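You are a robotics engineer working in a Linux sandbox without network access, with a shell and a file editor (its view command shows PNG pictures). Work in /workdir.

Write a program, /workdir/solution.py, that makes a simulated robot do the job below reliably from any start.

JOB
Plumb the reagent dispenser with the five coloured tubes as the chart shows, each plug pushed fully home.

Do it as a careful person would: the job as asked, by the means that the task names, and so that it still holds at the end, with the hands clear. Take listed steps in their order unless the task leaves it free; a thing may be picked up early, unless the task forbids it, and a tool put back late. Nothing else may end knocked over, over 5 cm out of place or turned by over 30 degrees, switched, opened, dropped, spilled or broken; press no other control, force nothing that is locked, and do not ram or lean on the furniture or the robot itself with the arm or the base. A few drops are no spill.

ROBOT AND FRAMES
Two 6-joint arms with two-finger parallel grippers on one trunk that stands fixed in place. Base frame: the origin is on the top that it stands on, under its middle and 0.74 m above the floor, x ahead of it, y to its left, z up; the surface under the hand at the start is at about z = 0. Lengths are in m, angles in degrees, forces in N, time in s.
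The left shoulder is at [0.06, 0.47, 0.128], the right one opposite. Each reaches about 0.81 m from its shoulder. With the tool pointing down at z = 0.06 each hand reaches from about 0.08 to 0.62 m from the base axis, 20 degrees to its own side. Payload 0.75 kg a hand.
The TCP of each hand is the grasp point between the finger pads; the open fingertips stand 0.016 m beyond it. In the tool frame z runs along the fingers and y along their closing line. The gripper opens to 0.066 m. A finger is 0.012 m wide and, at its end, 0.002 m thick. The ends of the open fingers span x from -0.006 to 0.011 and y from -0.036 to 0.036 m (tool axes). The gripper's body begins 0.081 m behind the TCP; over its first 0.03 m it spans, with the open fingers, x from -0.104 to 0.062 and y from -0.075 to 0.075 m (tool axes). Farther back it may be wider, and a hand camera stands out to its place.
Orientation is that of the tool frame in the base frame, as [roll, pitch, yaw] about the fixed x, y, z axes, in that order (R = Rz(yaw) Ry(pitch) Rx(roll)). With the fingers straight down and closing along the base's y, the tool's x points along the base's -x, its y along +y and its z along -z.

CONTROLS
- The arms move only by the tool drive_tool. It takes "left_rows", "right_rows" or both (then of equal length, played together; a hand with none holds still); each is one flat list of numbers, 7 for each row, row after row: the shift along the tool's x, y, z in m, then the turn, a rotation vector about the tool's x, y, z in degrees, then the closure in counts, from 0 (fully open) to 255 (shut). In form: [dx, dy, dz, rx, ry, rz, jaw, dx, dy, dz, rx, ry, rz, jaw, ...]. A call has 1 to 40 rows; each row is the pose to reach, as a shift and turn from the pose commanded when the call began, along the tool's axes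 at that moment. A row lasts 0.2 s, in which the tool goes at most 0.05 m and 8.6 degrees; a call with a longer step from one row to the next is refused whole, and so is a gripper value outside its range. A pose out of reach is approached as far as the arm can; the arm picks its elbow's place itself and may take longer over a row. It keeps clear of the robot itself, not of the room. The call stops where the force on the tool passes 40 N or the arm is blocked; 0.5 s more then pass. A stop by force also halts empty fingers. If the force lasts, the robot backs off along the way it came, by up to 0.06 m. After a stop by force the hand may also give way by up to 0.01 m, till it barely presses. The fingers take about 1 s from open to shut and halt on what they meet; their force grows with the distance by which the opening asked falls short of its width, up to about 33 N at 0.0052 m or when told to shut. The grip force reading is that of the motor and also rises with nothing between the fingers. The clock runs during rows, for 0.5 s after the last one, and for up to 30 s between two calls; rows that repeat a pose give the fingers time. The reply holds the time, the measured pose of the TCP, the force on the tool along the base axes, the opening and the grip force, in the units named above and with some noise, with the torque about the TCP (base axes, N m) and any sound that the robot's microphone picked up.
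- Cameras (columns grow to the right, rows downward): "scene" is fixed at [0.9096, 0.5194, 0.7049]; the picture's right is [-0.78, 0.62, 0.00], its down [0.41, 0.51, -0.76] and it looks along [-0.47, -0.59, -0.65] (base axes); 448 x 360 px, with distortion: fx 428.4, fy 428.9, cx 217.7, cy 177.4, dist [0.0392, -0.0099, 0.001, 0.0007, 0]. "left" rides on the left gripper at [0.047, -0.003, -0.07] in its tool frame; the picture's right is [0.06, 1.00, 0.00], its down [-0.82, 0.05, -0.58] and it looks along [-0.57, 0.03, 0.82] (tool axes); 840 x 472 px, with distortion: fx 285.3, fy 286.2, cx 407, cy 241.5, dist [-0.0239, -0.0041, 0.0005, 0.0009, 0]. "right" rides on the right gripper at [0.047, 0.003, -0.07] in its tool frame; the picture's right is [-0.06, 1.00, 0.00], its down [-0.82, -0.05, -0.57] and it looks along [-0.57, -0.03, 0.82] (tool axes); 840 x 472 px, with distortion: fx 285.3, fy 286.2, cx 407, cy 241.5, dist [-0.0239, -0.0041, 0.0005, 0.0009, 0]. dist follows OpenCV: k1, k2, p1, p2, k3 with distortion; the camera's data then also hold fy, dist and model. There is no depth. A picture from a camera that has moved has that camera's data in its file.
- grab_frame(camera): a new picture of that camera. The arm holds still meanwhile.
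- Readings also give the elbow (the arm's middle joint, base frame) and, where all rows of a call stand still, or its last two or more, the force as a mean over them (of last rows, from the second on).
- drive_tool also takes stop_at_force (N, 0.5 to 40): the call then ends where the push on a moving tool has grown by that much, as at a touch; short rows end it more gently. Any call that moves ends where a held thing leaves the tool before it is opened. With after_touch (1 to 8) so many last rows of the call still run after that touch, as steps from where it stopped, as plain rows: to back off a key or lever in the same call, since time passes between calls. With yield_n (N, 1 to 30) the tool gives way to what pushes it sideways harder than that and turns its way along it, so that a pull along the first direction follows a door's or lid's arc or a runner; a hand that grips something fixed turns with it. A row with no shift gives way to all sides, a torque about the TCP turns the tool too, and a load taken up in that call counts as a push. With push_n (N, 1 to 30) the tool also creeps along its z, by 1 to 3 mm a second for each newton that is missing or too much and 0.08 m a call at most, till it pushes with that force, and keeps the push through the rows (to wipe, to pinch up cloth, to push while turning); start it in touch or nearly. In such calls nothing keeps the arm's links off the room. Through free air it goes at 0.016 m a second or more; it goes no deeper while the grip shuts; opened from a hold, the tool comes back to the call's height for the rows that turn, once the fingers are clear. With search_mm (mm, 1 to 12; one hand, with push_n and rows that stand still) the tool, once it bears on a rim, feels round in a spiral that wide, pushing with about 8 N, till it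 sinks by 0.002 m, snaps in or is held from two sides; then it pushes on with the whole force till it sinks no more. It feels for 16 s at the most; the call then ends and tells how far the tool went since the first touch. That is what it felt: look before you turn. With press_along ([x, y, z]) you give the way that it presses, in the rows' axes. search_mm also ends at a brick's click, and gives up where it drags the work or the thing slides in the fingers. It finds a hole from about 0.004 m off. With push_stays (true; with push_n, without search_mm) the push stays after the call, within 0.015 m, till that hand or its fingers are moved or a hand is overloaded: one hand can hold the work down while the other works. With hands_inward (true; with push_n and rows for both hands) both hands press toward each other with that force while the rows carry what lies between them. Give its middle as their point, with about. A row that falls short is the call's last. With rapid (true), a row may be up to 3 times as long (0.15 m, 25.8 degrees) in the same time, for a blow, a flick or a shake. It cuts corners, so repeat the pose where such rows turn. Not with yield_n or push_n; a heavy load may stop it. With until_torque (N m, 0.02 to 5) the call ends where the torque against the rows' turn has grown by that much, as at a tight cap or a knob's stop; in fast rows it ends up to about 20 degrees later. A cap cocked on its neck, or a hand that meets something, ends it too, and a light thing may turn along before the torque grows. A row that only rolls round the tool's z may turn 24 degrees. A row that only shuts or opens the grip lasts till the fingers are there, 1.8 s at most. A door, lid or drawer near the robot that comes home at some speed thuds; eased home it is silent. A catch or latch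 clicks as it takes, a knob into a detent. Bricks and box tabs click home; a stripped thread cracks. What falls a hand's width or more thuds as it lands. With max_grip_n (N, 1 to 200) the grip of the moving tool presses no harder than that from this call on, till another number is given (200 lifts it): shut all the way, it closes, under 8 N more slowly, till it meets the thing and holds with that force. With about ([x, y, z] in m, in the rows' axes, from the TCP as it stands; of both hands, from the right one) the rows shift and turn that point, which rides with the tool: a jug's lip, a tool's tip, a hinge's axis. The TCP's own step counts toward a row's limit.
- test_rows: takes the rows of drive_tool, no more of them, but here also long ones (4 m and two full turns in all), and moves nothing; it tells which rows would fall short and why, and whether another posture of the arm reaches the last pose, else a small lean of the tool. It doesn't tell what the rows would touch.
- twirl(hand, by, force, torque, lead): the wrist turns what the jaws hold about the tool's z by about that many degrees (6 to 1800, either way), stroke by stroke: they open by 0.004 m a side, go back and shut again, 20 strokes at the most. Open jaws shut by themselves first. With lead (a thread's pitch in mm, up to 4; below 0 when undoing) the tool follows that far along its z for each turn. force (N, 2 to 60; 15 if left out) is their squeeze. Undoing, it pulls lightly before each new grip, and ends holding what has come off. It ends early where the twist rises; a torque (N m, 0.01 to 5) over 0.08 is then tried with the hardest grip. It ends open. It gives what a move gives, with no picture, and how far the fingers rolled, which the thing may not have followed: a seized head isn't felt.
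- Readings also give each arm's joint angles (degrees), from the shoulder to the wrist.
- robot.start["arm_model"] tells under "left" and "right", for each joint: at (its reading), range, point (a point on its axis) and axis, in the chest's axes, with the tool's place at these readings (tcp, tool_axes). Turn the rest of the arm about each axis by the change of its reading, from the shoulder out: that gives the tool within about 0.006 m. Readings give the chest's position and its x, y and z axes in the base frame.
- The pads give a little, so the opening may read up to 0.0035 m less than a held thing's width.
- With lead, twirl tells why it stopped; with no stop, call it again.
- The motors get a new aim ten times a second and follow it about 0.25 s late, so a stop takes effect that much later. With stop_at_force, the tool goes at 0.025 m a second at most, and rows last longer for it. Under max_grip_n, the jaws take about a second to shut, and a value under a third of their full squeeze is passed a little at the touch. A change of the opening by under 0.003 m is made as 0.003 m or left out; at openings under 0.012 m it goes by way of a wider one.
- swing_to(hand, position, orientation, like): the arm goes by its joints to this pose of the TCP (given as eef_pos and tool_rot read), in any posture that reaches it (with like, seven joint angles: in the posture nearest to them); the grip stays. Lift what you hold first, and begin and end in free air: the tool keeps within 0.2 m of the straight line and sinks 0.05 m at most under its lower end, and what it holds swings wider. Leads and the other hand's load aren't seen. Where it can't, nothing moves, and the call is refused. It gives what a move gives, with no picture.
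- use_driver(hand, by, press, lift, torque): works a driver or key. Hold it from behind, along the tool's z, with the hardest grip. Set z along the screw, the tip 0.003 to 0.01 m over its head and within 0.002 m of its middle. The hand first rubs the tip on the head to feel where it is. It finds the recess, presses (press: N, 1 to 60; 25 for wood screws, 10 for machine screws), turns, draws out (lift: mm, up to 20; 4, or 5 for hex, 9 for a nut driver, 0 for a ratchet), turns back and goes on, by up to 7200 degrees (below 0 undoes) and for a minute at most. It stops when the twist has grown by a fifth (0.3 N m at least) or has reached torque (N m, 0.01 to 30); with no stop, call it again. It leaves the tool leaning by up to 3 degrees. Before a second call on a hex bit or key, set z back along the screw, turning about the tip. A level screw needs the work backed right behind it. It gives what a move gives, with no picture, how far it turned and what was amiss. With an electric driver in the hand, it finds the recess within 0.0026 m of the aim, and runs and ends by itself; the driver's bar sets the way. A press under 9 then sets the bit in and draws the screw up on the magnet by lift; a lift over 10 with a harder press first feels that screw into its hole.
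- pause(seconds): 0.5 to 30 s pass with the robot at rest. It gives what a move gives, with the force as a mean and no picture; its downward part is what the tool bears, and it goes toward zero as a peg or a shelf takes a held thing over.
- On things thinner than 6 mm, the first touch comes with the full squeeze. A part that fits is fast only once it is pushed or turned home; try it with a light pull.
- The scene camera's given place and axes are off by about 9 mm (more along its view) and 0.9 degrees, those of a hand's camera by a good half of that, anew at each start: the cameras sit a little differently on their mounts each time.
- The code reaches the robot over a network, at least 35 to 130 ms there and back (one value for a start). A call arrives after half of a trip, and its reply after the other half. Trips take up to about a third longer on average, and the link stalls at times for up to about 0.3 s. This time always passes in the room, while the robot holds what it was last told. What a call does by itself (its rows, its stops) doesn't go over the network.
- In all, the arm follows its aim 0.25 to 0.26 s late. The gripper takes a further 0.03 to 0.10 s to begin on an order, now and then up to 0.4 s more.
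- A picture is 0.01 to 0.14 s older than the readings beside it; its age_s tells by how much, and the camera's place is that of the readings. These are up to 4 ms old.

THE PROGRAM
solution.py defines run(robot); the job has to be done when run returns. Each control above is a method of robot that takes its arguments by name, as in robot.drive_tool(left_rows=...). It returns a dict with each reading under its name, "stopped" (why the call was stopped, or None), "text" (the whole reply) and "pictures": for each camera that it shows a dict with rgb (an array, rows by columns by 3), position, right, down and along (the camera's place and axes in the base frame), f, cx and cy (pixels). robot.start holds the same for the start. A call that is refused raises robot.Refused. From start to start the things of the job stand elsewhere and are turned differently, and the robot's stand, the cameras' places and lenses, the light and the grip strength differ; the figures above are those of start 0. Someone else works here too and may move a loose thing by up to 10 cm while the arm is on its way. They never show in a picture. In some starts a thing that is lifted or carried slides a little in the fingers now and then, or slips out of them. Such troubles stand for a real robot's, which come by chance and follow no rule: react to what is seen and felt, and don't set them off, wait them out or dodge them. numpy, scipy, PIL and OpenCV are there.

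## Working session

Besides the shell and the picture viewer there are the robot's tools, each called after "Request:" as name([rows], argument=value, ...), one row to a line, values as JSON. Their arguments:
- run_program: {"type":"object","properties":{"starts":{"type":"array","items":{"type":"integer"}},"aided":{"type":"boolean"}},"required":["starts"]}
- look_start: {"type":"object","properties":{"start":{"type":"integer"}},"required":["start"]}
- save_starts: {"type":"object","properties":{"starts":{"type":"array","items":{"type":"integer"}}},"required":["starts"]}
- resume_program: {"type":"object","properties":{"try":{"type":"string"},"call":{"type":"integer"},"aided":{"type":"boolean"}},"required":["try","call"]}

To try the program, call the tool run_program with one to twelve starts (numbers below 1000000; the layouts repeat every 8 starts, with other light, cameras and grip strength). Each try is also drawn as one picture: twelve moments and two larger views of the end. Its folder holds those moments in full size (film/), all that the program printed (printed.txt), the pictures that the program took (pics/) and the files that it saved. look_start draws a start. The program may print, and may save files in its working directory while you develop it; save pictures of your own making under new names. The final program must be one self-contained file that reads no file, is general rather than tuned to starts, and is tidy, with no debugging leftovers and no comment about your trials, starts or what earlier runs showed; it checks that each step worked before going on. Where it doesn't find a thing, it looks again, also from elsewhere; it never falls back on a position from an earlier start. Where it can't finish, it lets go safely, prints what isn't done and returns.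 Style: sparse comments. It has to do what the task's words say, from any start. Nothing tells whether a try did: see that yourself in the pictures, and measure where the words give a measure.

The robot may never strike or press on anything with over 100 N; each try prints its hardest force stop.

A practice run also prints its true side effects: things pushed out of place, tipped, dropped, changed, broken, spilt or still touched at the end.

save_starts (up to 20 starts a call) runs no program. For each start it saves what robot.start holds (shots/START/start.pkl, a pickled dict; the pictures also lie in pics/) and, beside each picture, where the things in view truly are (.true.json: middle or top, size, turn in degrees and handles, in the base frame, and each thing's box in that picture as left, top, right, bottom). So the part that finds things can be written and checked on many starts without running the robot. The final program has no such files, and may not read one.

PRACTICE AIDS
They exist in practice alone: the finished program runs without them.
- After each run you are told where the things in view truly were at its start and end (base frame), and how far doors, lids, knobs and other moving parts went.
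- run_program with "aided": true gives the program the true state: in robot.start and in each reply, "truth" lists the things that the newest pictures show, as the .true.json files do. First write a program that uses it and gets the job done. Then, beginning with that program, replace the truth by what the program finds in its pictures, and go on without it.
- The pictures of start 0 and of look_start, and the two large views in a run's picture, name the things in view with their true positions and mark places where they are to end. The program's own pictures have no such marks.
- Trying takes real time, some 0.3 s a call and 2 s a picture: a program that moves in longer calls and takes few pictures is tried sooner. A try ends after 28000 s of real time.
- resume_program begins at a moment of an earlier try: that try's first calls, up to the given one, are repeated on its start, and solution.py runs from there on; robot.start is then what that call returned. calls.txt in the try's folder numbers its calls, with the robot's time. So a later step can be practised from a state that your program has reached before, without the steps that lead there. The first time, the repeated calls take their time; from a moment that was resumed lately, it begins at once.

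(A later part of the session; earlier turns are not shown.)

View /workdir/tmp/m.png

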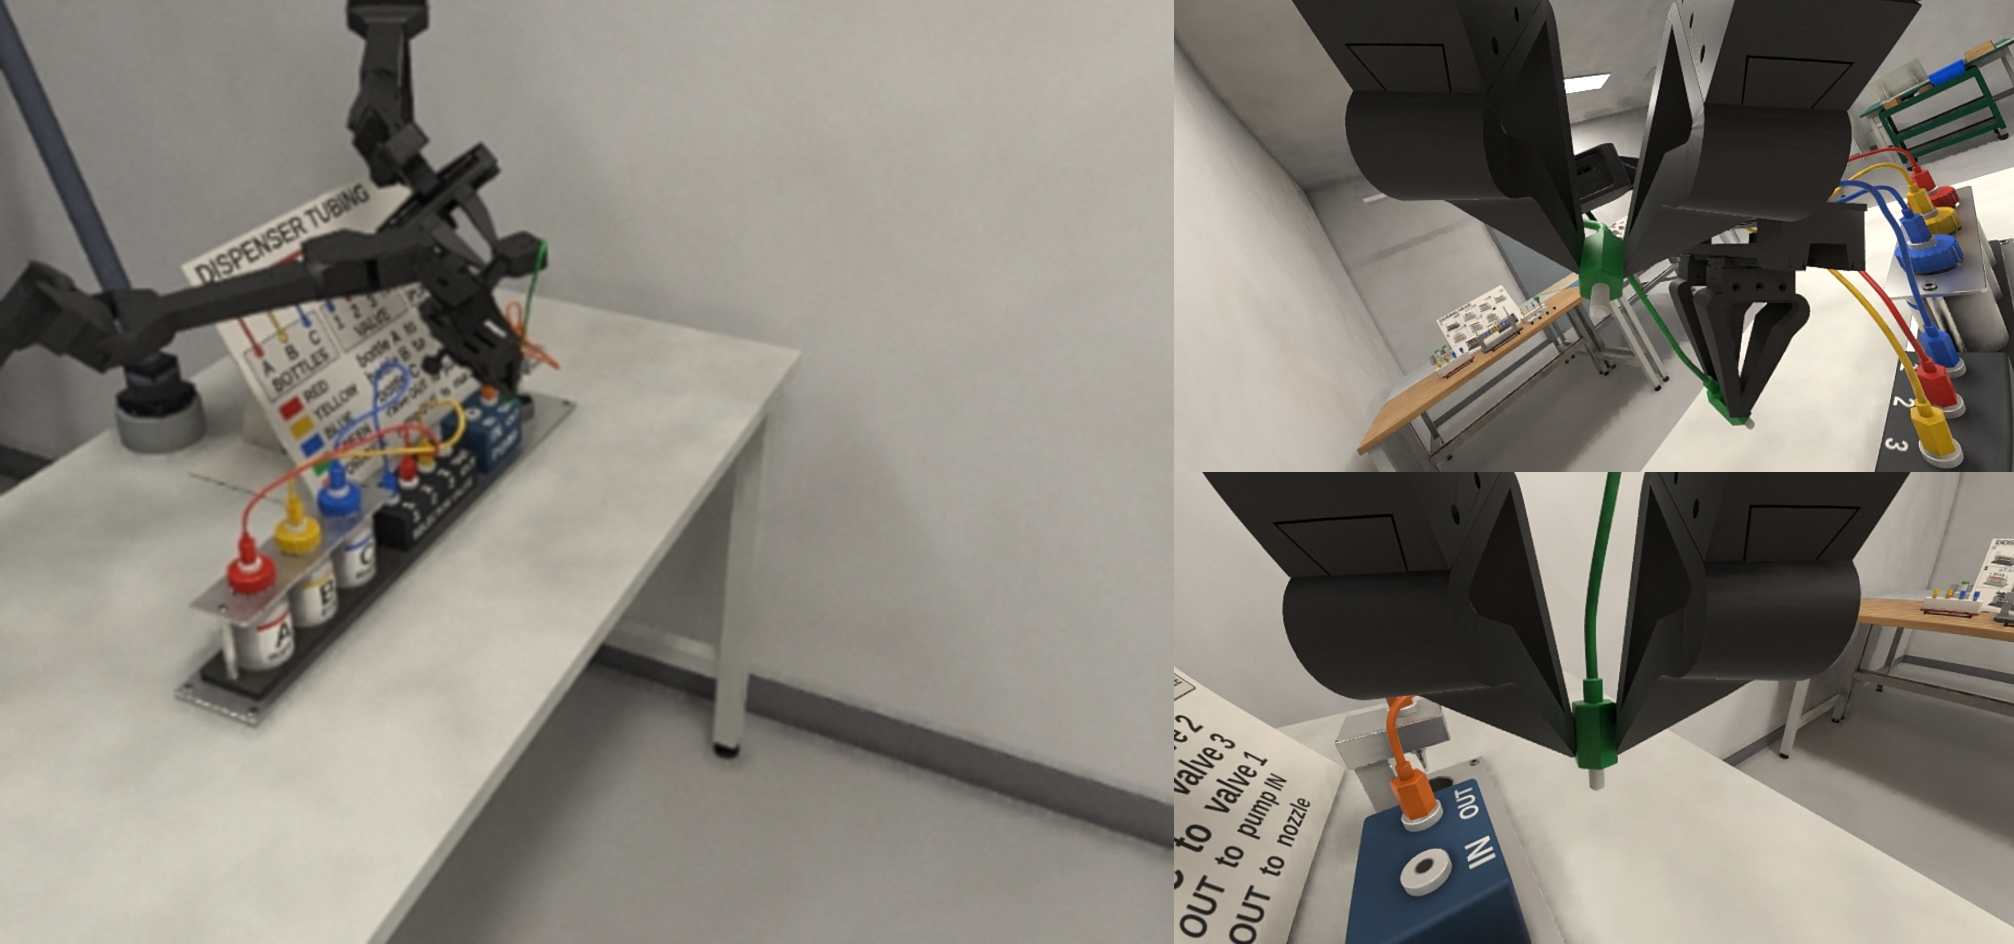

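```bash
cd /workdir; grep -h -o "\[8N.*" runs/04[01]*/log.txt | cut -c1-130 | head -60; cat dev/k16.py; grep -c OFF runs/04[01]*/log.txt; grep -h -o "<OFF[^>]*>" runs/04[01]*/log.txt | head -50
```

```text
[8N 5.9 ] [11N 1.3 snap] [0N 1.4 ] home nozzle 32 0.9 true [-1.0] d12 e15
[8N 3.5 ] [11N 3.4 ] [14N -1.4 snap] [0N -1.3 ] home pump OUT 35 0.5 true [0.0] d13 e20
[8N 5.0 ] [11N 1.2 snap] [0N 1.3 ] home nozzle 33 1.2 true [-1.0] d12 e18
[8N 3.9 ] [11N -0.1 snap] [0N 0.0 ] home pump OUT 36 0.2 true [-1.0] d13 e17
[8N 4.7 ] [11N 0.1 snap] [0N 0.1 ] home valve 1 61 0.6 true [-1.0] d13 e22
[8N 4.7 ] [11N 0.5 snap] [0N 0.6 ] home bottle C 64 0.0 true [-1.0] d13 e21
[8N 4.8 ] [11N 0.3 snap] [0N 0.3 ] home valve 2 85 0.5 true [-1.0] d12 e16
[8N 5.5 ] [11N 0.7 snap] [0N 0.9 ] home bottle A 88 0.7 true [-1.0] d13 e13
[8N 4.5 ] [11N -0.2 snap] [0N -0.0 ] home nozzle 29 0.7 true [-1.0] d13 e19
[8N 5.0 ] [11N 1.0 snap] [0N 1.1 ] home pump OUT 32 0.3 true [-1.0] d12 e21
[8N 4.8 ] [11N 0.6 snap] [0N 0.8 ] home valve 1 53 0.4 true [-1.0] d13 e18
[8N 4.9 ] [11N 0.0 snap] [0N 0.1 ] home bottle C 56 -0.3 true [-1.0] d12 e21
[8N 6.9 ] [11N 6.5 ] [14N 6.1 ] [17N 5.7 ] [20N 4.8 ] [23N -0.8 ] [26N -1.2 ] [0N -0.9 ] home valve 2 78 None true [] d12 e18
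[8N 4.8 ] [11N 4.3 ] [14N 3.7 ] [17N -0.8 snap] [0N -0.7 ] home valve 2 91 0.5 true [-1.0] d12 e17
[8N 4.5 ] [11N -0.1 snap] [0N -0.0 ] home bottle A 94 -0.0 true [-1.0] d12 e22
[8N 5.4 ] [11N 0.7 snap] [0N 0.9 ] home pump IN 119 0.7 true [-1.0] d13 e16
[8N 5.3 ] [11N 0.6 snap] [0N 0.6 ] home valve OUT 122 1.0 true [-1.0] d12 e16
[8N 5.4 ] [11N 0.7 snap] [0N 0.8 ] home valve 3 146 0.3 true [-1.0] d13 e21
[8N 4.6 ] [11N 0.1 snap] [0N 0.1 ] home bottle B 149 0.8 true [-1.0] d12 e22
[8N 3.4 ] [11N -0.8 snap] [0N -0.7 ] home nozzle 30 1.5 true [-1.0] d13 e16
[8N 4.1 ] [11N -0.7 snap] [0N -0.4 ] home pump OUT 33 0.5 true [-1.0] d12 e21
[8N 4.9 ] [11N 0.9 snap] [0N 0.9 ] home valve 1 55 0.8 true [-1.0] d14 e15
[8N 4.1 ] [11N 3.9 ] [14N 0.1 snap] [0N 0.3 ] home bottle C 58 0.8 true [-1.0] d12 e19
[8N 5.1 ] [11N 0.5 snap] [0N 0.6 ] home valve 2 80 0.6 true [-1.0] d13 e15
[8N 5.6 ] [11N 0.8 snap] [0N 1.0 ] home bottle A 83 1.0 true [-1.0] d12 e19
[8N 4.6 ] [11N 0.4 snap] [0N 0.4 ] home valve 3 105 1.0 true [-1.0] d14 e21
[8N 4.9 ] [11N 0.6 snap] [0N 0.9 ] home bottle B 108 0.8 true [-1.0] d11 e13
[8N 4.7 ] [11N 3.9 ] [14N 0.2 snap] [0N 0.3 ] home valve OUT 161 0.9 true [0.0] d13 e17
[8N 3.5 ] [11N -0.9 snap] [0N -0.7 ] home pump IN 164 -0.4 true [-1.0] d11 e24
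[8N 1.2 snap] [0N 0.1 ] home nozzle 32 0.8 true [-1.0] d12 e17
[8N 4.2 ] [11N 0.4 snap] [0N 0.2 ] home pump OUT 35 0.7 true [-1.0] d12 e17
[8N -0.2 snap] [0N -0.3 ] home valve 1 57 0.1 true [-1.0] d12 e16
[8N 5.0 ] [11N 0.7 snap] [0N 0.7 ] home bottle C 60 0.3 true [-1.0] d12 e9
[8N 4.6 ] [11N 0.2 snap] [0N 0.1 ] <drag l c261 1109 deepest 31> home valve 2 82 0.6 true [-1.0] d12 e14
[8N 1.1 snap] [0N 1.0 ] home bottle A 85 0.8 true [-1.0] d12 e16
[8N 4.0 ] [11N -0.6 snap] [0N -0.8 ] home valve 3 109 0.0 true [-1.0] d12 e25
[8N 4.4 ] [11N -0.2 snap] [0N -0.1 ] home bottle B 112 0.6 true [-1.0] d12 e21
[8N 3.2 ] [11N -0.0 snap] [0N -0.3 ] home pump IN 135 0.9 true [-1.0] d12 e11
[8N 0.1 snap] [0N 0.1 ] home valve OUT 138 0.1 true [-1.0] d12 e23
[8N 4.7 ] [11N 0.6 snap] [0N 0.5 ] home nozzle 35 0.9 true [-1.0] d12 e13
[8N 5.0 ] [11N 0.2 snap] [0N -0.0 ] home pump OUT 38 0.7 true [-1.0] d13 e17
[8N 1.1 snap] [0N 1.1 ] home valve 1 59 0.2 true [-1.0] d12 e18
[8N 5.8 ] [11N 0.6 snap] [0N 0.6 ] home bottle C 62 0.3 true [-1.0] d13 e11
[8N 6.2 ] [11N 5.9 ] [14N 5.9 ] [17N -1.7 snap] [0N -1.9 ] home valve 2 88 1.5 true [-1.0] d12 e14
[8N 5.1 ] [11N 0.9 snap] [0N 0.8 ] home bottle A 91 1.3 true [-1.0] d13 e16
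[8N 4.6 ] [11N 0.8 snap] [0N 0.7 ] home pump IN 115 -0.0 true [-1.0] d12 e16
[8N 4.7 ] [11N 0.2 snap] [0N 0.1 ] <drag r c383 343 deepest 14> home valve OUT 118 0.1 true [-1.0] d13 e20
[8N 5.5 ] [11N 1.2 snap] [0N 1.1 ] home valve 3 142 0.6 true [-1.0] d12 e16
[8N 4.1 ] [11N -0.1 snap] [0N -0.1 ] home bottle B 145 0.8 true [-1.0] d12 e18
[8N 4.1 ] [11N -0.2 snap] [0N -0.1 ] home nozzle 30 1.0 true [-1.0] d12 e19
[8N 4.2 ] [11N 3.9 ] [14N -0.7 snap] [0N -0.5 ] home pump OUT 33 0.5 true [-1.0] d13 e19
[8N 4.4 ] [11N -0.3 snap] [0N -0.1 ] home valve 1 59 0.6 true [-1.0] d12 e23
[8N 4.3 ] [11N 0.1 snap] [0N 0.2 ] home bottle C 62 0.6 true [-1.0] d13 e19
[8N -0.3 snap] [0N -0.3 ] home valve 2 88 0.5 true [-1.0] d12 e16
[8N 5.3 ] [11N 1.3 snap] [0N 0.7 ] home bottle A 92 1.4 true [-1.0] d13 e19
[8N 4.7 ] [11N 0.0 snap] [0N 0.1 ] home pump IN 116 -0.1 true [-1.0] d12 e20
[8N 4.1 ] [11N 0.1 snap] [0N 0.2 ] home valve OUT 119 0.7 true [-1.0] d13 e18
[8N 4.2 ] [11N -0.0 snap] [0N 0.1 ] home valve 3 144 0.7 true [-1.0] d12 e20
[8N 4.4 ] [11N -0.1 snap] [0N 0.1 ] home bottle B 147 0.2 true [-1.0] d13 e16
import sys
from spy import *
class Stop(Exception): pass
def follow(arms,path,pace=0):
    if len(arms)<2: raise Stop
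    p=core.paced(arms,np.concatenate([[[a.q for a in arms]],path]),pace); out=[]
    for k,a in enumerate(arms):
        o=arms[1-k]; T=a.chain.tool(p[:,k]); e=(T.inverse()@Pose(o.tail(p[:,1-k]))).p
        az=np.degrees(np.arctan2(e[:,1],-e[:,0])); pol=angle(e,UP); I=np.linspace(0,len(p)-1,7).astype(int)
        up=angle(T.R@a.held.axis,-UP)
        out.append(f'{a.side[0]}{"H" if a.tool.p[2]>o.tool.p[2] else " "} maxpol {pol.max():.0f} '+' '.join(f'{az[i]:.0f}/{pol[i]:.0f}' for i in I))
    print(TAG,f'cpu{time.process_time()-T0:.0f} n{N[0]}',*sorted(out,key=lambda s:s[1]=='H'),'| d',' '.join(f'{norm(e[i])*100:.0f}' for i in I),flush=True); raise Stop
core.follow=follow; N=[0]; r0=Room.route
def route(*a,**k): N[0]+=1; return r0(*a,**k)
Room.route=route
for r in sys.argv[1:]:
  for d in sorted(glob.glob('/workdir/runs/'+r+'*')):
    txt=open(d+'/log.txt').read(); seen=set()
    for m in re.finditer(r"## call (\d+) t=\d+ cpu=\d+ (\w+) seated \[\] held \['l', 'r'\]",txt):
        if m[2] in seen: continue
        job=off(os.path.basename(d),int(m[1])); tube=[t for t in job.tubes if t.colour==m[2]][0]; TAG=f'{d[-2:]} {m[1]:>3} {m[2][0]}'
        if any(not job.suits(tube,a,a.grasp,True) for a in job.arms): continue
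        seen.add(m[2])
        T0=time.process_time(); N[0]=0
        try: job.advance(tube,False)
        except Stop: pass
        except Exception as e: print(TAG,repr(e))
runs/040_start48/log.txt:0
runs/040_start49/log.txt:0
runs/041_start56/log.txt:34
runs/041_start57/log.txt:1
runs/041_start58/log.txt:11
runs/041_start59/log.txt:0
runs/041_start60/log.txt:4
runs/041_start62/log.txt:3
runs/041_start63/log.txt:1
<OFF c39 [ 0.6  0.2 -1.2  0.5  0.4  0.2] >
<OFF c42 [-0.2  1.1 -2.4  0.2  1.1 -0.5] >
<OFF c292 [ 0.3 -0.8  1.4  0.2 -0.1 -0. ] >
<OFF c318 [ 0.1 -0.6  1.7 -0.1 -0.6  0.1] >
<OFF c375 [ 3.2 -1.  -0.9  2.7  0.5 -0.1] [ 0.7  0.6  0.5  0.4 -0.6 -1.9] >
<OFF c377 [ 4.  -1.5 -1.   2.7  0.2  0. ] >
<OFF c379 [ 2.2 -0.5 -0.3  1.1  0.1 -0.1] >
<OFF c382 [ 2.1 -0.5 -0.2  0.6  0.2  0.1] >
<OFF c384 [ 2.2 -0.4 -0.1  0.8  0.1  0.3] >
<OFF c387 [ 2.  -0.6 -0.5  0.5  0.5  0.3] >
<OFF c389 [ 2.2 -0.5  0.1  0.7  0.1 -0.2] >
<OFF c392 [ 2.2 -0.5 -0.3  0.7  0.3  0.1] >
<OFF c394 [ 2.3 -0.4 -0.1  0.7  0.1 -0.1] >
<OFF c397 [ 2.1 -0.7 -0.2  0.7  0.1  0.1] >
<OFF c399 [ 2.2 -0.4 -0.3  0.8  0.1 -0.1] >
<OFF c403 [ 1.3 -0.3 -0.1  0.6  0.2  0. ] [-0.2  0.2 -0.   0.  -0.   0.6] >
<OFF c405 [ 1.7 -0.8 -0.3  1.1  0.3  0.2] >
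<OFF c407 [ 2.  -0.6 -0.1  1.1  0.1 -0. ] >
<OFF c410 [ 2.2 -0.3 -0.4  1.1  0.2 -0.2] >
<OFF c412 [ 2.2 -0.3 -0.3  1.   0.   0.1] >
<OFF c415 [ 2.4 -0.6  0.1  1.2  0.1 -0.5] >
<OFF c417 [ 2.3 -0.5 -0.6  0.9  0.2  0.1] >
<OFF c420 [ 2.3 -0.5 -0.2  1.   0.1 -0.4] >
<OFF c422 [ 2.4 -0.6 -0.   0.9 -0.   0.1] >
<OFF c425 [ 2.2 -0.4 -0.9  0.8  0.5  0.2] >
<OFF c427 [ 2.4 -0.3 -0.2  1.   0.2 -0.1] >
<OFF c432 [ 1.4 -0.5 -0.4  1.5  0.7 -0.5] >
<OFF c434 [ 1.8 -0.5 -0.2  1.2 -0.  -0.2] >
<OFF c437 [ 2.2 -0.7 -0.1  1.   0.  -0.2] >
<OFF c439 [ 2.3 -0.5 -0.1  1.1  0.3 -0.1] >
<OFF c442 [ 2.1 -0.7 -0.3  0.9  0.1 -0. ] >
<OFF c444 [ 2.2 -0.4 -0.2  1.   0.1 -0.3] >
<OFF c447 [ 2.4 -0.5  0.1  1.1  0.2  0. ] >
<OFF c449 [ 2.4 -0.4 -0.2  1.   0.3 -0.3] >
<OFF c452 [ 2.3 -0.6 -0.4  0.9  0.2 -0.1] >
<OFF c454 [ 2.4 -0.5 -0.2  0.9  0.1  0.1] >
<OFF c459 [ 1.6 -0.6 -0.3  1.2  0.3 -0.4] >
<OFF c461 [ 2.2 -0.6  0.3  1.1 -0.3 -0.3] >
<OFF c464 [ 2.4 -0.3  0.   1.1 -0.1 -0.1] >
<OFF c466 [ 2.5 -0.3  0.   0.8  0.   0. ] >
<OFF c469 [ 2.2 -0.6 -0.1  0.7  0.  -0.3] >
<OFF c471 [ 2.3 -0.5  0.1  0.8 -0.2 -0.3] >
<OFF c474 [ 2.1 -0.6 -0.2  0.7  0.3 -0.2] >
<OFF c476 [ 2.2 -0.5 -0.   0.8  0.1 -0.1] >
<OFF c479 [ 2.2 -0.4 -0.3  0.8 -0.  -0.1] >
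<OFF c481 [ 2.3 -0.4  0.1  0.9  0.1 -0.2] >
<OFF c486 [ 1.6 -0.6 -0.2  1.2  0.2 -0.1] >
<OFF c488 [ 2.  -0.4 -0.1  0.8  0.2  0.3] >
<OFF c491 [ 2.3 -0.1 -0.2  1.   0.  -0.1] >
<OFF c493 [ 2.3 -0.1 -0.2  0.7  0.1 -0.2] >
```

```bash
cd /workdir; sed -n 1,410p src/p3_vision.py
```

```text
# ---------------------------------------------------------------- pictures

HUES = {"red": (2, 10), "orange": (24, 10), "yellow": (46, 11), "green": (134, 28), "blue": (222, 8), "pump": (208, 10)}
WHITE, CHROMA, SHADE = "white", "chroma", "shade"


class Photo:
    """A picture's pixels, with the gains that even out its brightness and colour cast."""

    def __init__(self, rgb):
        self.pixels, self.gain = np.array(rgb, np.uint8), np.ones(3, np.float32)
        pixels = cv2.GaussianBlur(np.float32(self.pixels), (0, 0), 0.6)[::4, ::4].reshape(-1, 3)
        value = pixels.mean(1)
        grey = (value > 70) & (pixels.max(1) < 250) & (np.ptp(pixels, axis=1) < 0.25 * value)
        if grey.sum() > 200:
            self.gain /= np.median(pixels[grey] / value[grey, None], 0)
        self.gain /= max(np.percentile(value, 90), 120)


@functools.lru_cache(4)
def planes(photo):
    """The red, green and blue of a photo, and its hue."""
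    rgb = cv2.GaussianBlur(photo.pixels * photo.gain, (0, 0), 0.6)
    return (*cv2.split(rgb), cv2.extractChannel(cv2.cvtColor(rgb, cv2.COLOR_RGB2HSV), 0))


@functools.lru_cache(72)
def layer_of(photo, name):
    r, g, b, hue = planes(photo)
    least, most = np.minimum(np.minimum(r, g), b), np.maximum(np.maximum(r, g), b)
    if name in (WHITE, CHROMA):
        return least if name == WHITE else most - least
    if name == SHADE:
        return 0.7 * np.log(most + 0.1)
    middle, width = HUES[name.split()[0]]
    if name.endswith("tint"):
        return sum(plane * float(1.225 * np.cos(np.radians(middle - own))) for plane, own in ((r, 0), (g, 120), (b, 240)))
    off = 180 - np.abs(180 - np.abs(hue - middle))
    return np.clip(np.clip(2.5 - 2 * off / width, 0, 1) * (most - least) / (most + 0.08) / (0.4 if name == "pump" else 0.55), 0, 1.3)


class View:
    """One picture with its camera; `mask` is true where the robot's own fingers are in the way."""

    def __init__(self, picture):
        self.pose = Pose(picture["position"], orthonormal(np.array([picture[k] for k in ("right", "down", "along")]).T))
        self.focal = np.array([picture["f"], picture.get("fy", picture["f"])], float)
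        self.centre = np.array([picture["cx"], picture["cy"]], float)
        self.dist = np.array(picture.get("dist", np.zeros(5)), float)
        self.photo = Photo(picture["rgb"])
        self.mask = np.zeros(self.photo.pixels.shape[:2], bool)

    def at(self, pose):
        other = copy.copy(self)
        other.pose = pose
        return other

    def layer(self, name):
        return layer_of(self.photo, name)

    def gaps(self, colour):
        """For each pixel, how far it is to the nearest one of this colour."""
        return cv2.distanceTransform((self.layer(colour) < 0.35).astype(np.uint8), cv2.DIST_L2, 5)

    def depth(self, points):
        return self.pose.into(points)[..., 2]

    def project(self, points):
        """Pixels of the points; far outside the picture for those behind or beside the camera."""
        p = self.pose.into(points)
        xy = p[..., :2] / np.maximum(p[..., 2:], 1e-4)
        x, y = xy[..., 0], xy[..., 1]
        k1, k2, p1, p2, k3 = self.dist
        r = np.minimum(x * x + y * y, 4.0)
        radial = 1 + r * (k1 + r * (k2 + r * k3))
        near = r < 4
        uv = np.stack([x * radial + near * (2 * p1 * x * y + p2 * (r + 2 * x * x)),
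                       y * radial + near * (p1 * (r + 2 * y * y) + 2 * p2 * x * y)], -1)
        return np.where(p[..., 2:] > 1e-3, uv * self.focal + self.centre, -1e4).clip(-1e4, 1e4)

    def rays(self, uv):
        uv = np.asarray(uv, float)
        matrix = np.array([[self.focal[0], 0, self.centre[0]], [0, self.focal[1], self.centre[1]], [0, 0, 1]])
        xy = cv2.undistortPoints(uv.reshape(-1, 1, 2), matrix, self.dist).reshape(uv.shape)
        return unit(np.concatenate([xy, np.ones(xy.shape[:-1] + (1,))], -1)) @ self.pose.R.T

    def on_level(self, uv, z):
        rays = self.rays(uv)
        return self.pose.p + rays * (z - self.pose.p[2]) / np.minimum(rays[..., 2:], -1e-3)

    def shows(self, uv, margin=2):
        height, width = self.mask.shape
        u, v = np.round(uv[..., 0]).astype(int), np.round(uv[..., 1]).astype(int)
        inside = (u >= margin) & (u < width - margin) & (v >= margin) & (v < height - margin)
        return inside & ~self.mask[v.clip(0, height - 1), u.clip(0, width - 1)]

    def pixel_rates(self, points, normals, pivot):
        """How far the points move along their picture normals, per shift and turn about the pivot."""
        p = self.pose.into(points)
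        n = normals * self.focal / p[:, 2:]
        pull = np.c_[n, -np.sum(n * p[:, :2], 1) / p[:, 2]] @ self.pose.R.T
        return np.c_[pull, np.cross(points - pivot, pull)]


def sample(image, uv):
    flat = np.asarray(uv, np.float32).reshape(-1, 2)
    values = ndimage.map_coordinates(image, flat.T[::-1], order=1, mode="nearest")
    return values.reshape(np.shape(uv)[:-1])


class Edges:
    """Points on model outlines; `sign` tells whether the picture's `layer` rises (1), falls (-1) or does either (0) toward `inside`."""

    def __init__(self, points, tangents, inside, layer, sign, weight=1.0):
        self.points, self.tangents, self.layer, self.sign, self.weight = points, tangents, layer, sign, weight
        self.inside = np.broadcast_to(inside, points.shape)

    def only(self, keep):
        return Edges(self.points[keep], self.tangents[keep], self.inside[keep], self.layer, self.sign, self.weight)

    def placed(self, frame):
        return Edges(frame.out(self.points), self.tangents @ frame.R.T, frame.out(self.inside), self.layer, self.sign, self.weight)

    def measure(self, view, reach):
        """Points, outward picture normals, pixel offsets of the nearest good edge, and weights (0 where none)."""
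        uv = view.project(self.points)
        along = unit(view.project(self.points + 1e-4 * self.tangents) - uv)
        normal = np.c_[along[:, 1], -along[:, 0]]
        inward = view.project(self.points + 1e-4 * unit(self.inside - self.points)) - uv
        normal *= np.where(np.sum(normal * inward, 1) > 0, -1, 1)[:, None]
        keep = view.shows(uv, 3) & view.shows(uv + 3 * normal) & view.shows(uv - 3 * normal)
        points, uv, along, normal = self.points[keep], uv[keep], along[keep], normal[keep]
        if not len(points):
            return points, normal, np.zeros(0), np.zeros(0)
        steps = np.arange(-np.ceil(reach) - 2, np.ceil(reach) + 2.1, 0.5)
        line = uv[:, None] + steps[:, None] * normal[:, None]
        profile = sum(sample(view.layer(self.layer), line + t * along[:, None]) for t in (-1, 0, 1)) / 3
        slope, steps = profile[:, :-4] - profile[:, 4:], steps[2:-2]
        slope = self.sign * slope if self.sign else np.abs(slope)
        peak = (slope[:, 1:-1] >= slope[:, :-2]) & (slope[:, 1:-1] > slope[:, 2:])
        score = peak * slope[:, 1:-1].clip(0, 0.3) * np.exp(-0.5 * (steps[1:-1] / reach) ** 2)
        best, row = score.argmax(1) + 1, np.arange(len(points))
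        before, top, after = (slope[row, best + k] for k in (-1, 0, 1))
        offset = steps[best] + 0.25 * ((before - after) / np.minimum(before - 2 * top + after, -1e-6)).clip(-1, 1)
        weight = (score.max(1) > 0) * np.clip((top - 0.035) / 0.12, 0, 1)
        return points, normal, offset, weight * self.weight


def circle(centre, radius, count):
    out = level(np.arange(count) * 360 / count)
    return np.asarray(centre) + radius * out, np.cross(UP, out), out


def post_outline(post, eye, count, whole_top=False):
    top, tangents, out = circle(np.r_[post.xy, post.z[1]], post.radius, count)
    bottom = top - UP * np.ptp(post.z)
    facing = np.sum(out * (eye - top), 1) > 0
    use_top = whole_top | (facing != (eye[2] > post.z[1]))
    use_bottom = facing != (eye[2] < post.z[0])
    middle = np.r_[post.xy, post.z.mean()]
    points, directions = [top[use_top], bottom[use_bottom]], [tangents[use_top], tangents[use_bottom]]
    inside = [np.tile(np.r_[post.xy, post.z[1]] if whole_top else middle, (use_top.sum(), 1)), np.tile(middle, (use_bottom.sum(), 1))]
    away = eye - middle
    if norm(away[:2]) > 2 * post.radius and abs(away[2]) < 1.5 * norm(away[:2]):
        spread = np.degrees(np.arccos(post.radius / norm(away[:2])))
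        sides = middle + post.radius * level(heading(away) + np.array([-spread, spread]))
        sides = (sides[:, None] + np.ptp(post.z) * np.array([-0.25, 0, 0.25])[:, None] * UP).reshape(-1, 3)
        points, directions, inside = points + [sides], directions + [np.tile(UP, (6, 1))], inside + [np.tile(middle, (6, 1))]
    return np.vstack(points), np.vstack(directions), np.vstack(inside)


def box_outline(box, eye, spacing, lowest=0.012):
    ends = np.array([box.lo, box.hi])
    facing = np.array([eye < box.lo, eye > box.hi])
    points, tangents = [np.zeros((0, 3))], [np.zeros((0, 3))]
    for k, a, b in itertools.product(range(3), (0, 1), (0, 1)):
        i, j = (k + 1) % 3, (k + 2) % 3
        if facing[a, i] != facing[b, j]:
            line = np.zeros((max(int((box.hi[k] - box.lo[k]) / spacing), 2), 3))
            line[:, k] = np.linspace(box.lo[k] + 0.004, box.hi[k] - 0.004, len(line))
            line[:, i], line[:, j] = ends[a, i], ends[b, j]
            points.append(line[line[:, 2] > lowest])
            tangents.append(np.tile(np.eye(3)[k], (len(points[-1]), 1)))
    return np.vstack(points), np.vstack(tangents), ends.mean(0)


def dispenser_edges(eye, plugged=(), screens=()):
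    """The outlines that an eye at this place in the dispenser's frame should see."""
    groups = [Edges(*box_outline(block, eye, 0.005), WHITE, -1, 0.5) for block in (VALVE, PUMP)]
    groups += [Edges(*post_outline(cap, eye, 28), CHROMA, 1, 0.4) for cap in CAPS]
    for name, collar in zip(PORTS, COLLARS):
        top = np.r_[collar.xy, collar.z[1]]
        groups.append(Edges(*post_outline(collar, eye, 24, whole_top=True), WHITE, 1))
        if name not in plugged and eye[2] > top[2] + 0.1 * norm(eye - top):
            groups.append(Edges(*circle(top, BORE_RADIUS, 12)[:2], top, WHITE, -1))
    screens = DISPENSER[1:] + list(screens) + [Post((0, PORTS[port][0]), BODY_RADIUS, PORTS[port][1] + np.array([0, 0.025])) for port in plugged]
    return [g.only(~hidden_by(screens, eye, g.points)) for g in merged(groups)]


def merged(groups):
    kinds = {}
    for g in groups:
        kinds.setdefault((g.layer, g.sign, g.weight), []).append(g)
    return [Edges(*(np.vstack([getattr(g, k) for g in same]) for k in ("points", "tangents", "inside")), *kind)
            for kind, same in kinds.items()]


class Fit:
    """A fitted frame with its information matrix, the count and the share of its outline's points that were found,
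    and how closely and clearly they match."""

    def __init__(self, frame, info, found, share, match):
        self.frame, self.info, self.found, self.share, self.match = frame, info, found, share, match

    def as_camera(self, pose):
        """The same fit, as the pose that a camera truly has if the frame is taken to be in its place."""
        return Fit(self.frame.inverse() @ pose, self.info, self.found, self.share, self.match)


def fit_frame(views, outline, frame, pivot, prior, reaches, start=None):
    """Moves `frame` till its outline lies on the pictures' edges.

    `prior` is the information on a shift and a turn about `pivot` from `frame`; the search begins at `start`.
    """
    first = Pose(pivot).inverse() @ frame
    x = np.zeros(6) if start is None else Pose(pivot).step_to(start @ first.inverse())
    for reach in reaches:
        now = Pose(pivot).nudged(x) @ first
        rates, offsets, weights = [np.zeros((0, 6))], [np.zeros(0)], [np.zeros(0)]
        for view in views:
            for group in merged(outline(now.into(view.pose.p))):
                points, normals, offset, weight = group.placed(now).measure(view, reach)
                rates.append(view.pixel_rates(points, normals, pivot + x[:3]))
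                offsets.append(offset)
                weights.append(weight)
        rates, offsets, weights = np.vstack(rates), np.concatenate(offsets), np.concatenate(weights)
        step = np.zeros(6)
        for scale in (reach, reach / 2, reach / 3, reach / 3):
            w = weights / (1 + ((offsets - rates @ step) / scale) ** 2) ** 2
            info = rates.T * w @ rates
            step = np.linalg.solve(info + prior, rates.T * w @ offsets - prior @ x)
        x = np.r_[x[:3] + step[:3], turn_vector(turn(step[3:]) @ turn(x[3:]))]
    misses, count = np.abs(offsets - rates @ step), max(len(offsets), 1)
    found = int(np.sum((weights > 0.1) & (misses < 1.0)))
    return Fit(Pose(pivot).nudged(x) @ first, info, found, found / count, np.sum((weights / 0.4).clip(0, 1) * np.exp(-2 * misses ** 2)) / count)


def spread(metres, degrees):
    return np.diag(np.r_[np.broadcast_to(metres, 3), np.radians(np.broadcast_to(degrees, 3))] ** -2.0)


def dispenser_marks():
    """Surface points of the dispenser by what they look like."""
    marks = {colour: circle(np.r_[cap.xy, cap.z[1]], 0.016, 10)[0] for colour, cap in zip(("red", "yellow", "blue"), CAPS)}
    marks["collar"] = np.vstack([circle((0, y, z), 0.0065, 4)[0] for y, z in PORTS.values()])
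    for name, block in (("dark", VALVE), ("pump", PUMP)):
        g = grid(x=(-0.023, -0.015), y=np.linspace(block.lo[1] + 0.006, block.hi[1] - 0.006, 6))
        top = np.c_[g["x"], g["y"], np.full(len(g["x"]), block.hi[2])]
        ys = np.array([y for y, _ in PORTS.values() if block.lo[1] < y < block.hi[1]])
        between = [(0, y, block.hi[2]) for y in np.r_[ys - 0.016, ys + 0.016]]
        front = [(block.hi[0], y, 0.012) for y in g["y"][:6]]
        marks[name] = np.vstack([top, between, front])
    return marks


@functools.lru_cache(240)
def mark_map(photo, name, blur):
    """By how many percent each pixel speaks for a mark of this kind within about `blur` pixels."""
    white = layer_of(photo, WHITE)
    if name.endswith("ink"):
        made = np.max([layer_of(photo, colour) for colour in COLOURS if name in ("ink", f"{colour} ink")], 0).clip(0, 1)
        made = made * np.clip((cv2.blur(white, (25, 25)) - 0.2) / 0.15, 0, 1)
        made, blur = cv2.dilate(made, np.ones((int(1.5 * blur) | 1,) * 2)) + 0.3, blur / 2
    elif name == "collar":
        made = np.clip((white - 0.4) / 0.3, 0, 1)
    elif name == "dark":
        made = np.clip((0.55 - white - 2 * layer_of(photo, CHROMA)) / 0.15, 0, 1)
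    else:
        made = layer_of(photo, name).clip(0, 1)
    return np.round(100 * cv2.GaussianBlur(made, (0, 0), blur) - 35).astype(np.int8)


def mark_score(view, pixels, blur):
    """How well the marks match at these pixels (name: array of trials x marks x 2); unseen marks count as neutral."""
    total = 0
    for name, uv in pixels.items():
        image = mark_map(view.photo, name, blur)
        u, v = (np.round(uv[..., k]).astype(int).clip(0, image.shape[1 - k] - 1) for k in (0, 1))
        total = total + np.sum(view.shows(uv) * image[v, u], -1) / 100
    return total


def seen_marks(eye):
    return {name: points[~hidden_by(DISPENSER, eye, points)] for name, points in dispenser_marks().items()}


def search_frame(views, marks, start, stages):
    """The upright frame near `start` whose marks match the pictures best, and its score."""
    centre, score = np.array([*start.p[:2], heading(start.R[:, 0])]), 0
    for metres, steps, degrees, turns, blur in stages:
        g = grid(x=np.linspace(-metres, metres, steps), y=np.linspace(-metres, metres, steps), yaw=np.linspace(-degrees, degrees, turns))
        trials = centre + np.c_[g["x"], g["y"], g["yaw"]]
        shifts, back = trials[:, None] * [1, 1, 0], np.swapaxes(rz(trials[:, 2]), 1, 2)
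        score = sum(mark_score(view, {k: view.project(shifts + p @ back) for k, p in marks(view.pose.p - centre * [1, 1, 0]).items()}, blur)
                    for view in views)
        centre = trials[np.argmax(score)]
    return Pose(centre * [1, 1, 0], rz(centre[2])), score.max()


def find_dispenser(view):
    return search_frame([view], seen_marks, Pose((0.3, 0, 0)), ((0.3, 41, 36, 19, 4), (0.016, 9, 5, 11, 1.5)))


def on_chart(across, up):
    g = grid(across=across, up=up)
    return CHART_FACE.out(np.c_[0 * g["up"], g["across"], g["up"]])


def chart_marks(_):
    marks = {f"{colour} ink": on_chart(KEY_ACROSS + np.array([-0.011, 0, 0.011]), [up]) for colour, up in zip(COLOURS, KEY_UP)}
    marks["ink"] = on_chart(DOTS_ACROSS, [DOTS_UP, DOTS_UP + 0.012])
    return marks


def find_chart(views, start, metres):
    """The chart's frame, searched for within so many metres of `start`, and its score."""
    stages = ((metres, int(metres / 0.006) | 1, 36, 13, 4), (0.018, 10, 8, 9, 2.5), (0.005, 6, 2, 5, 1))
    return search_frame(views, chart_marks, start, stages)


def read_chart(views, frame):
    """The two ports of each colour, from the dots over the ports' names; None unless all dots are legible."""
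    dots = frame.out(on_chart(DOTS_ACROSS, DOTS_UP + np.array([-0.002, 0.002, 0.01, 0.018]))).reshape(len(PORTS), -1, 3)
    votes = np.zeros((len(PORTS), len(COLOURS)))
    for view in views:
        uv = view.project(dots)
        vivid = view.shows(uv) * ~hidden_by(DISPENSER, view.pose.p, dots) * np.clip(sample(view.layer(CHROMA), uv) / 0.1 - 1.5, 0, 1)
        votes += np.array([np.mean(vivid * sample(view.layer(colour), uv), 1) for colour in COLOURS]).T
    wanted = {colour: [port for port, vote in zip(PORTS, votes) if vote[k] > 0.12 + 0.6 * vote.sum()] for k, colour in enumerate(COLOURS)}
    return wanted if all(len(ports) == 2 for ports in wanted.values()) else None


def sight_dispenser(view, metres, degrees, plugged=()):
    """The camera's pose as the dispenser shows it, given how far off the view's own pose may be."""
    eye, start = view.pose.p, Pose()
    if degrees > 1.2:
        marks = seen_marks(eye)
        for reach, blur in ((2 * degrees + np.degrees(metres / 0.2), 4), (1.5, 2)):
            g = grid(a=np.linspace(-reach, reach, 13), b=np.linspace(-reach, reach, 13), c=np.linspace(-1, 1, 5) * min(reach, 5),
                     d=np.linspace(-1, 1, 3) * metres * blur / 4)
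            turns = turn(np.radians(np.c_[g["a"], g["b"], g["c"]]) @ view.pose.R.T)
            shifts = g["d"][:, None] * view.pose.R[:, 2]
            pixels = {k: view.project(eye + shifts[:, None] + (start.out(p) - eye) @ np.swapaxes(turns, 1, 2)) for k, p in marks.items()}
            best = np.argmax(mark_score(view, pixels, blur) - 0.01 * (g["a"] ** 2 + g["b"] ** 2 + g["c"] ** 2))
            start = Pose(eye + shifts[best], turns[best]) @ start.shifted(-eye)
    return fit_frame([view], lambda e: dispenser_edges(e, plugged), Pose(), eye, spread(metres, degrees), (8, 6, 4, 3, 2, 2), start).as_camera(view.pose)


def sight_port(view, port, plugged, screens):
    """The camera's pose as a nearby port and its surroundings show it."""
    def outline(radius):
        return lambda eye: [g.only(norm(g.points - mouth(port)) < radius) for g in dispenser_edges(eye, plugged, screens)]

    rough = fit_frame([view], outline(1.0), Pose(), view.pose.p, spread(0.002, 0.5), (10, 8, 5, 3, 2)).frame
    return fit_frame([view], outline(0.028), rough, rough.out(mouth(port)), spread(0.0005, 0.05), (3, 2, 2)).as_camera(view.pose)


def finger_outline(gap, sign, upper=1.0, lower=1.0):
    """A finger's silhouette for its hand's camera: upper edge, tip and lower edge, as three pairs of points."""
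    top, bottom, outside = np.array([[0.00753, 0.00067, 0.0172], [-0.00271, 0.00067, 0.0172], [0.00753, 0.00208, 0.0172]])
    lines = [(outside + upper * np.array([0.00815, 0.01931, -0.0422]), outside), (top, bottom),
             (bottom, bottom + lower * np.array([-0.01517, 0.00416, -0.0422]))]
    return (np.array(lines) + [0, gap / 2, 0]) * [1, sign, 1]


def finger_edges(gap):
    groups = []
    for sign in (-1, 1):
        for a, b in finger_outline(gap, sign):
            points = np.linspace(a, b, int(norm(b - a) / 0.0015) + 4)[2:-2]
            groups.append(Edges(points, np.tile(unit(b - a), (len(points), 1)), (0, sign * (gap / 2 + 0.003), 0), WHITE, -1))
    return groups


def sight_fingers(views, gap):
    """The camera's pose in the tool's frame, from views that stand at its given one."""
    eye = views[0].pose
    edges = merged(finger_edges(gap))[0]
    inward = 0.0015 * unit(np.cross(edges.tangents, edges.points - eye.p))
    inward *= np.sign(np.sum(inward * (edges.inside - edges.points), 1))[:, None]
    light = cv2.GaussianBlur(np.max([view.layer(WHITE) for view in views], 0).clip(0, 0.5), (0, 0), 2)
    g = grid(x=np.arange(-14, 15, 2), y=np.arange(-14, 15, 2), z=np.arange(-24, 25, 3))
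    shifts = 0.001 * np.c_[g["x"], g["y"], g["z"]] @ eye.R.T
    outer, inner = (sample(light, views[0].project(edges.points + s * inward + shifts[:, None])) for s in (-1, 1))
    starts = spaced(shifts[np.argsort(np.sum(1.5 * inner - outer, 1))[:300]], 0.005)[:10]
    fit = max((fit_frame(views, lambda _: finger_edges(gap), Pose(), eye.p, spread(0.008, 0.5), (8, 5, 3, 2, 2), Pose(start)) for start in starts),
              key=lambda trial: trial.match)
    fit.info /= len(views)
    return fit.as_camera(eye)


def mask_fingers(view, mount, gap, margin):
    mask = np.zeros(view.mask.shape, np.uint8)
    for sign in (-1, 1):
        line = view.at(mount).project(finger_outline(gap, sign, 1.2, 2.0).reshape(-1, 3))
        far = line[0] + [sign * 1000, -100]
        cv2.fillPoly(mask, [np.round(np.vstack([far, line, [far[0], line[-1, 1]]])).astype(np.int32)], 1)
    view.mask = cv2.dilate(mask, cv2.getStructuringElement(cv2.MORPH_ELLIPSE, (2 * margin + 1,) * 2)) > 0
```

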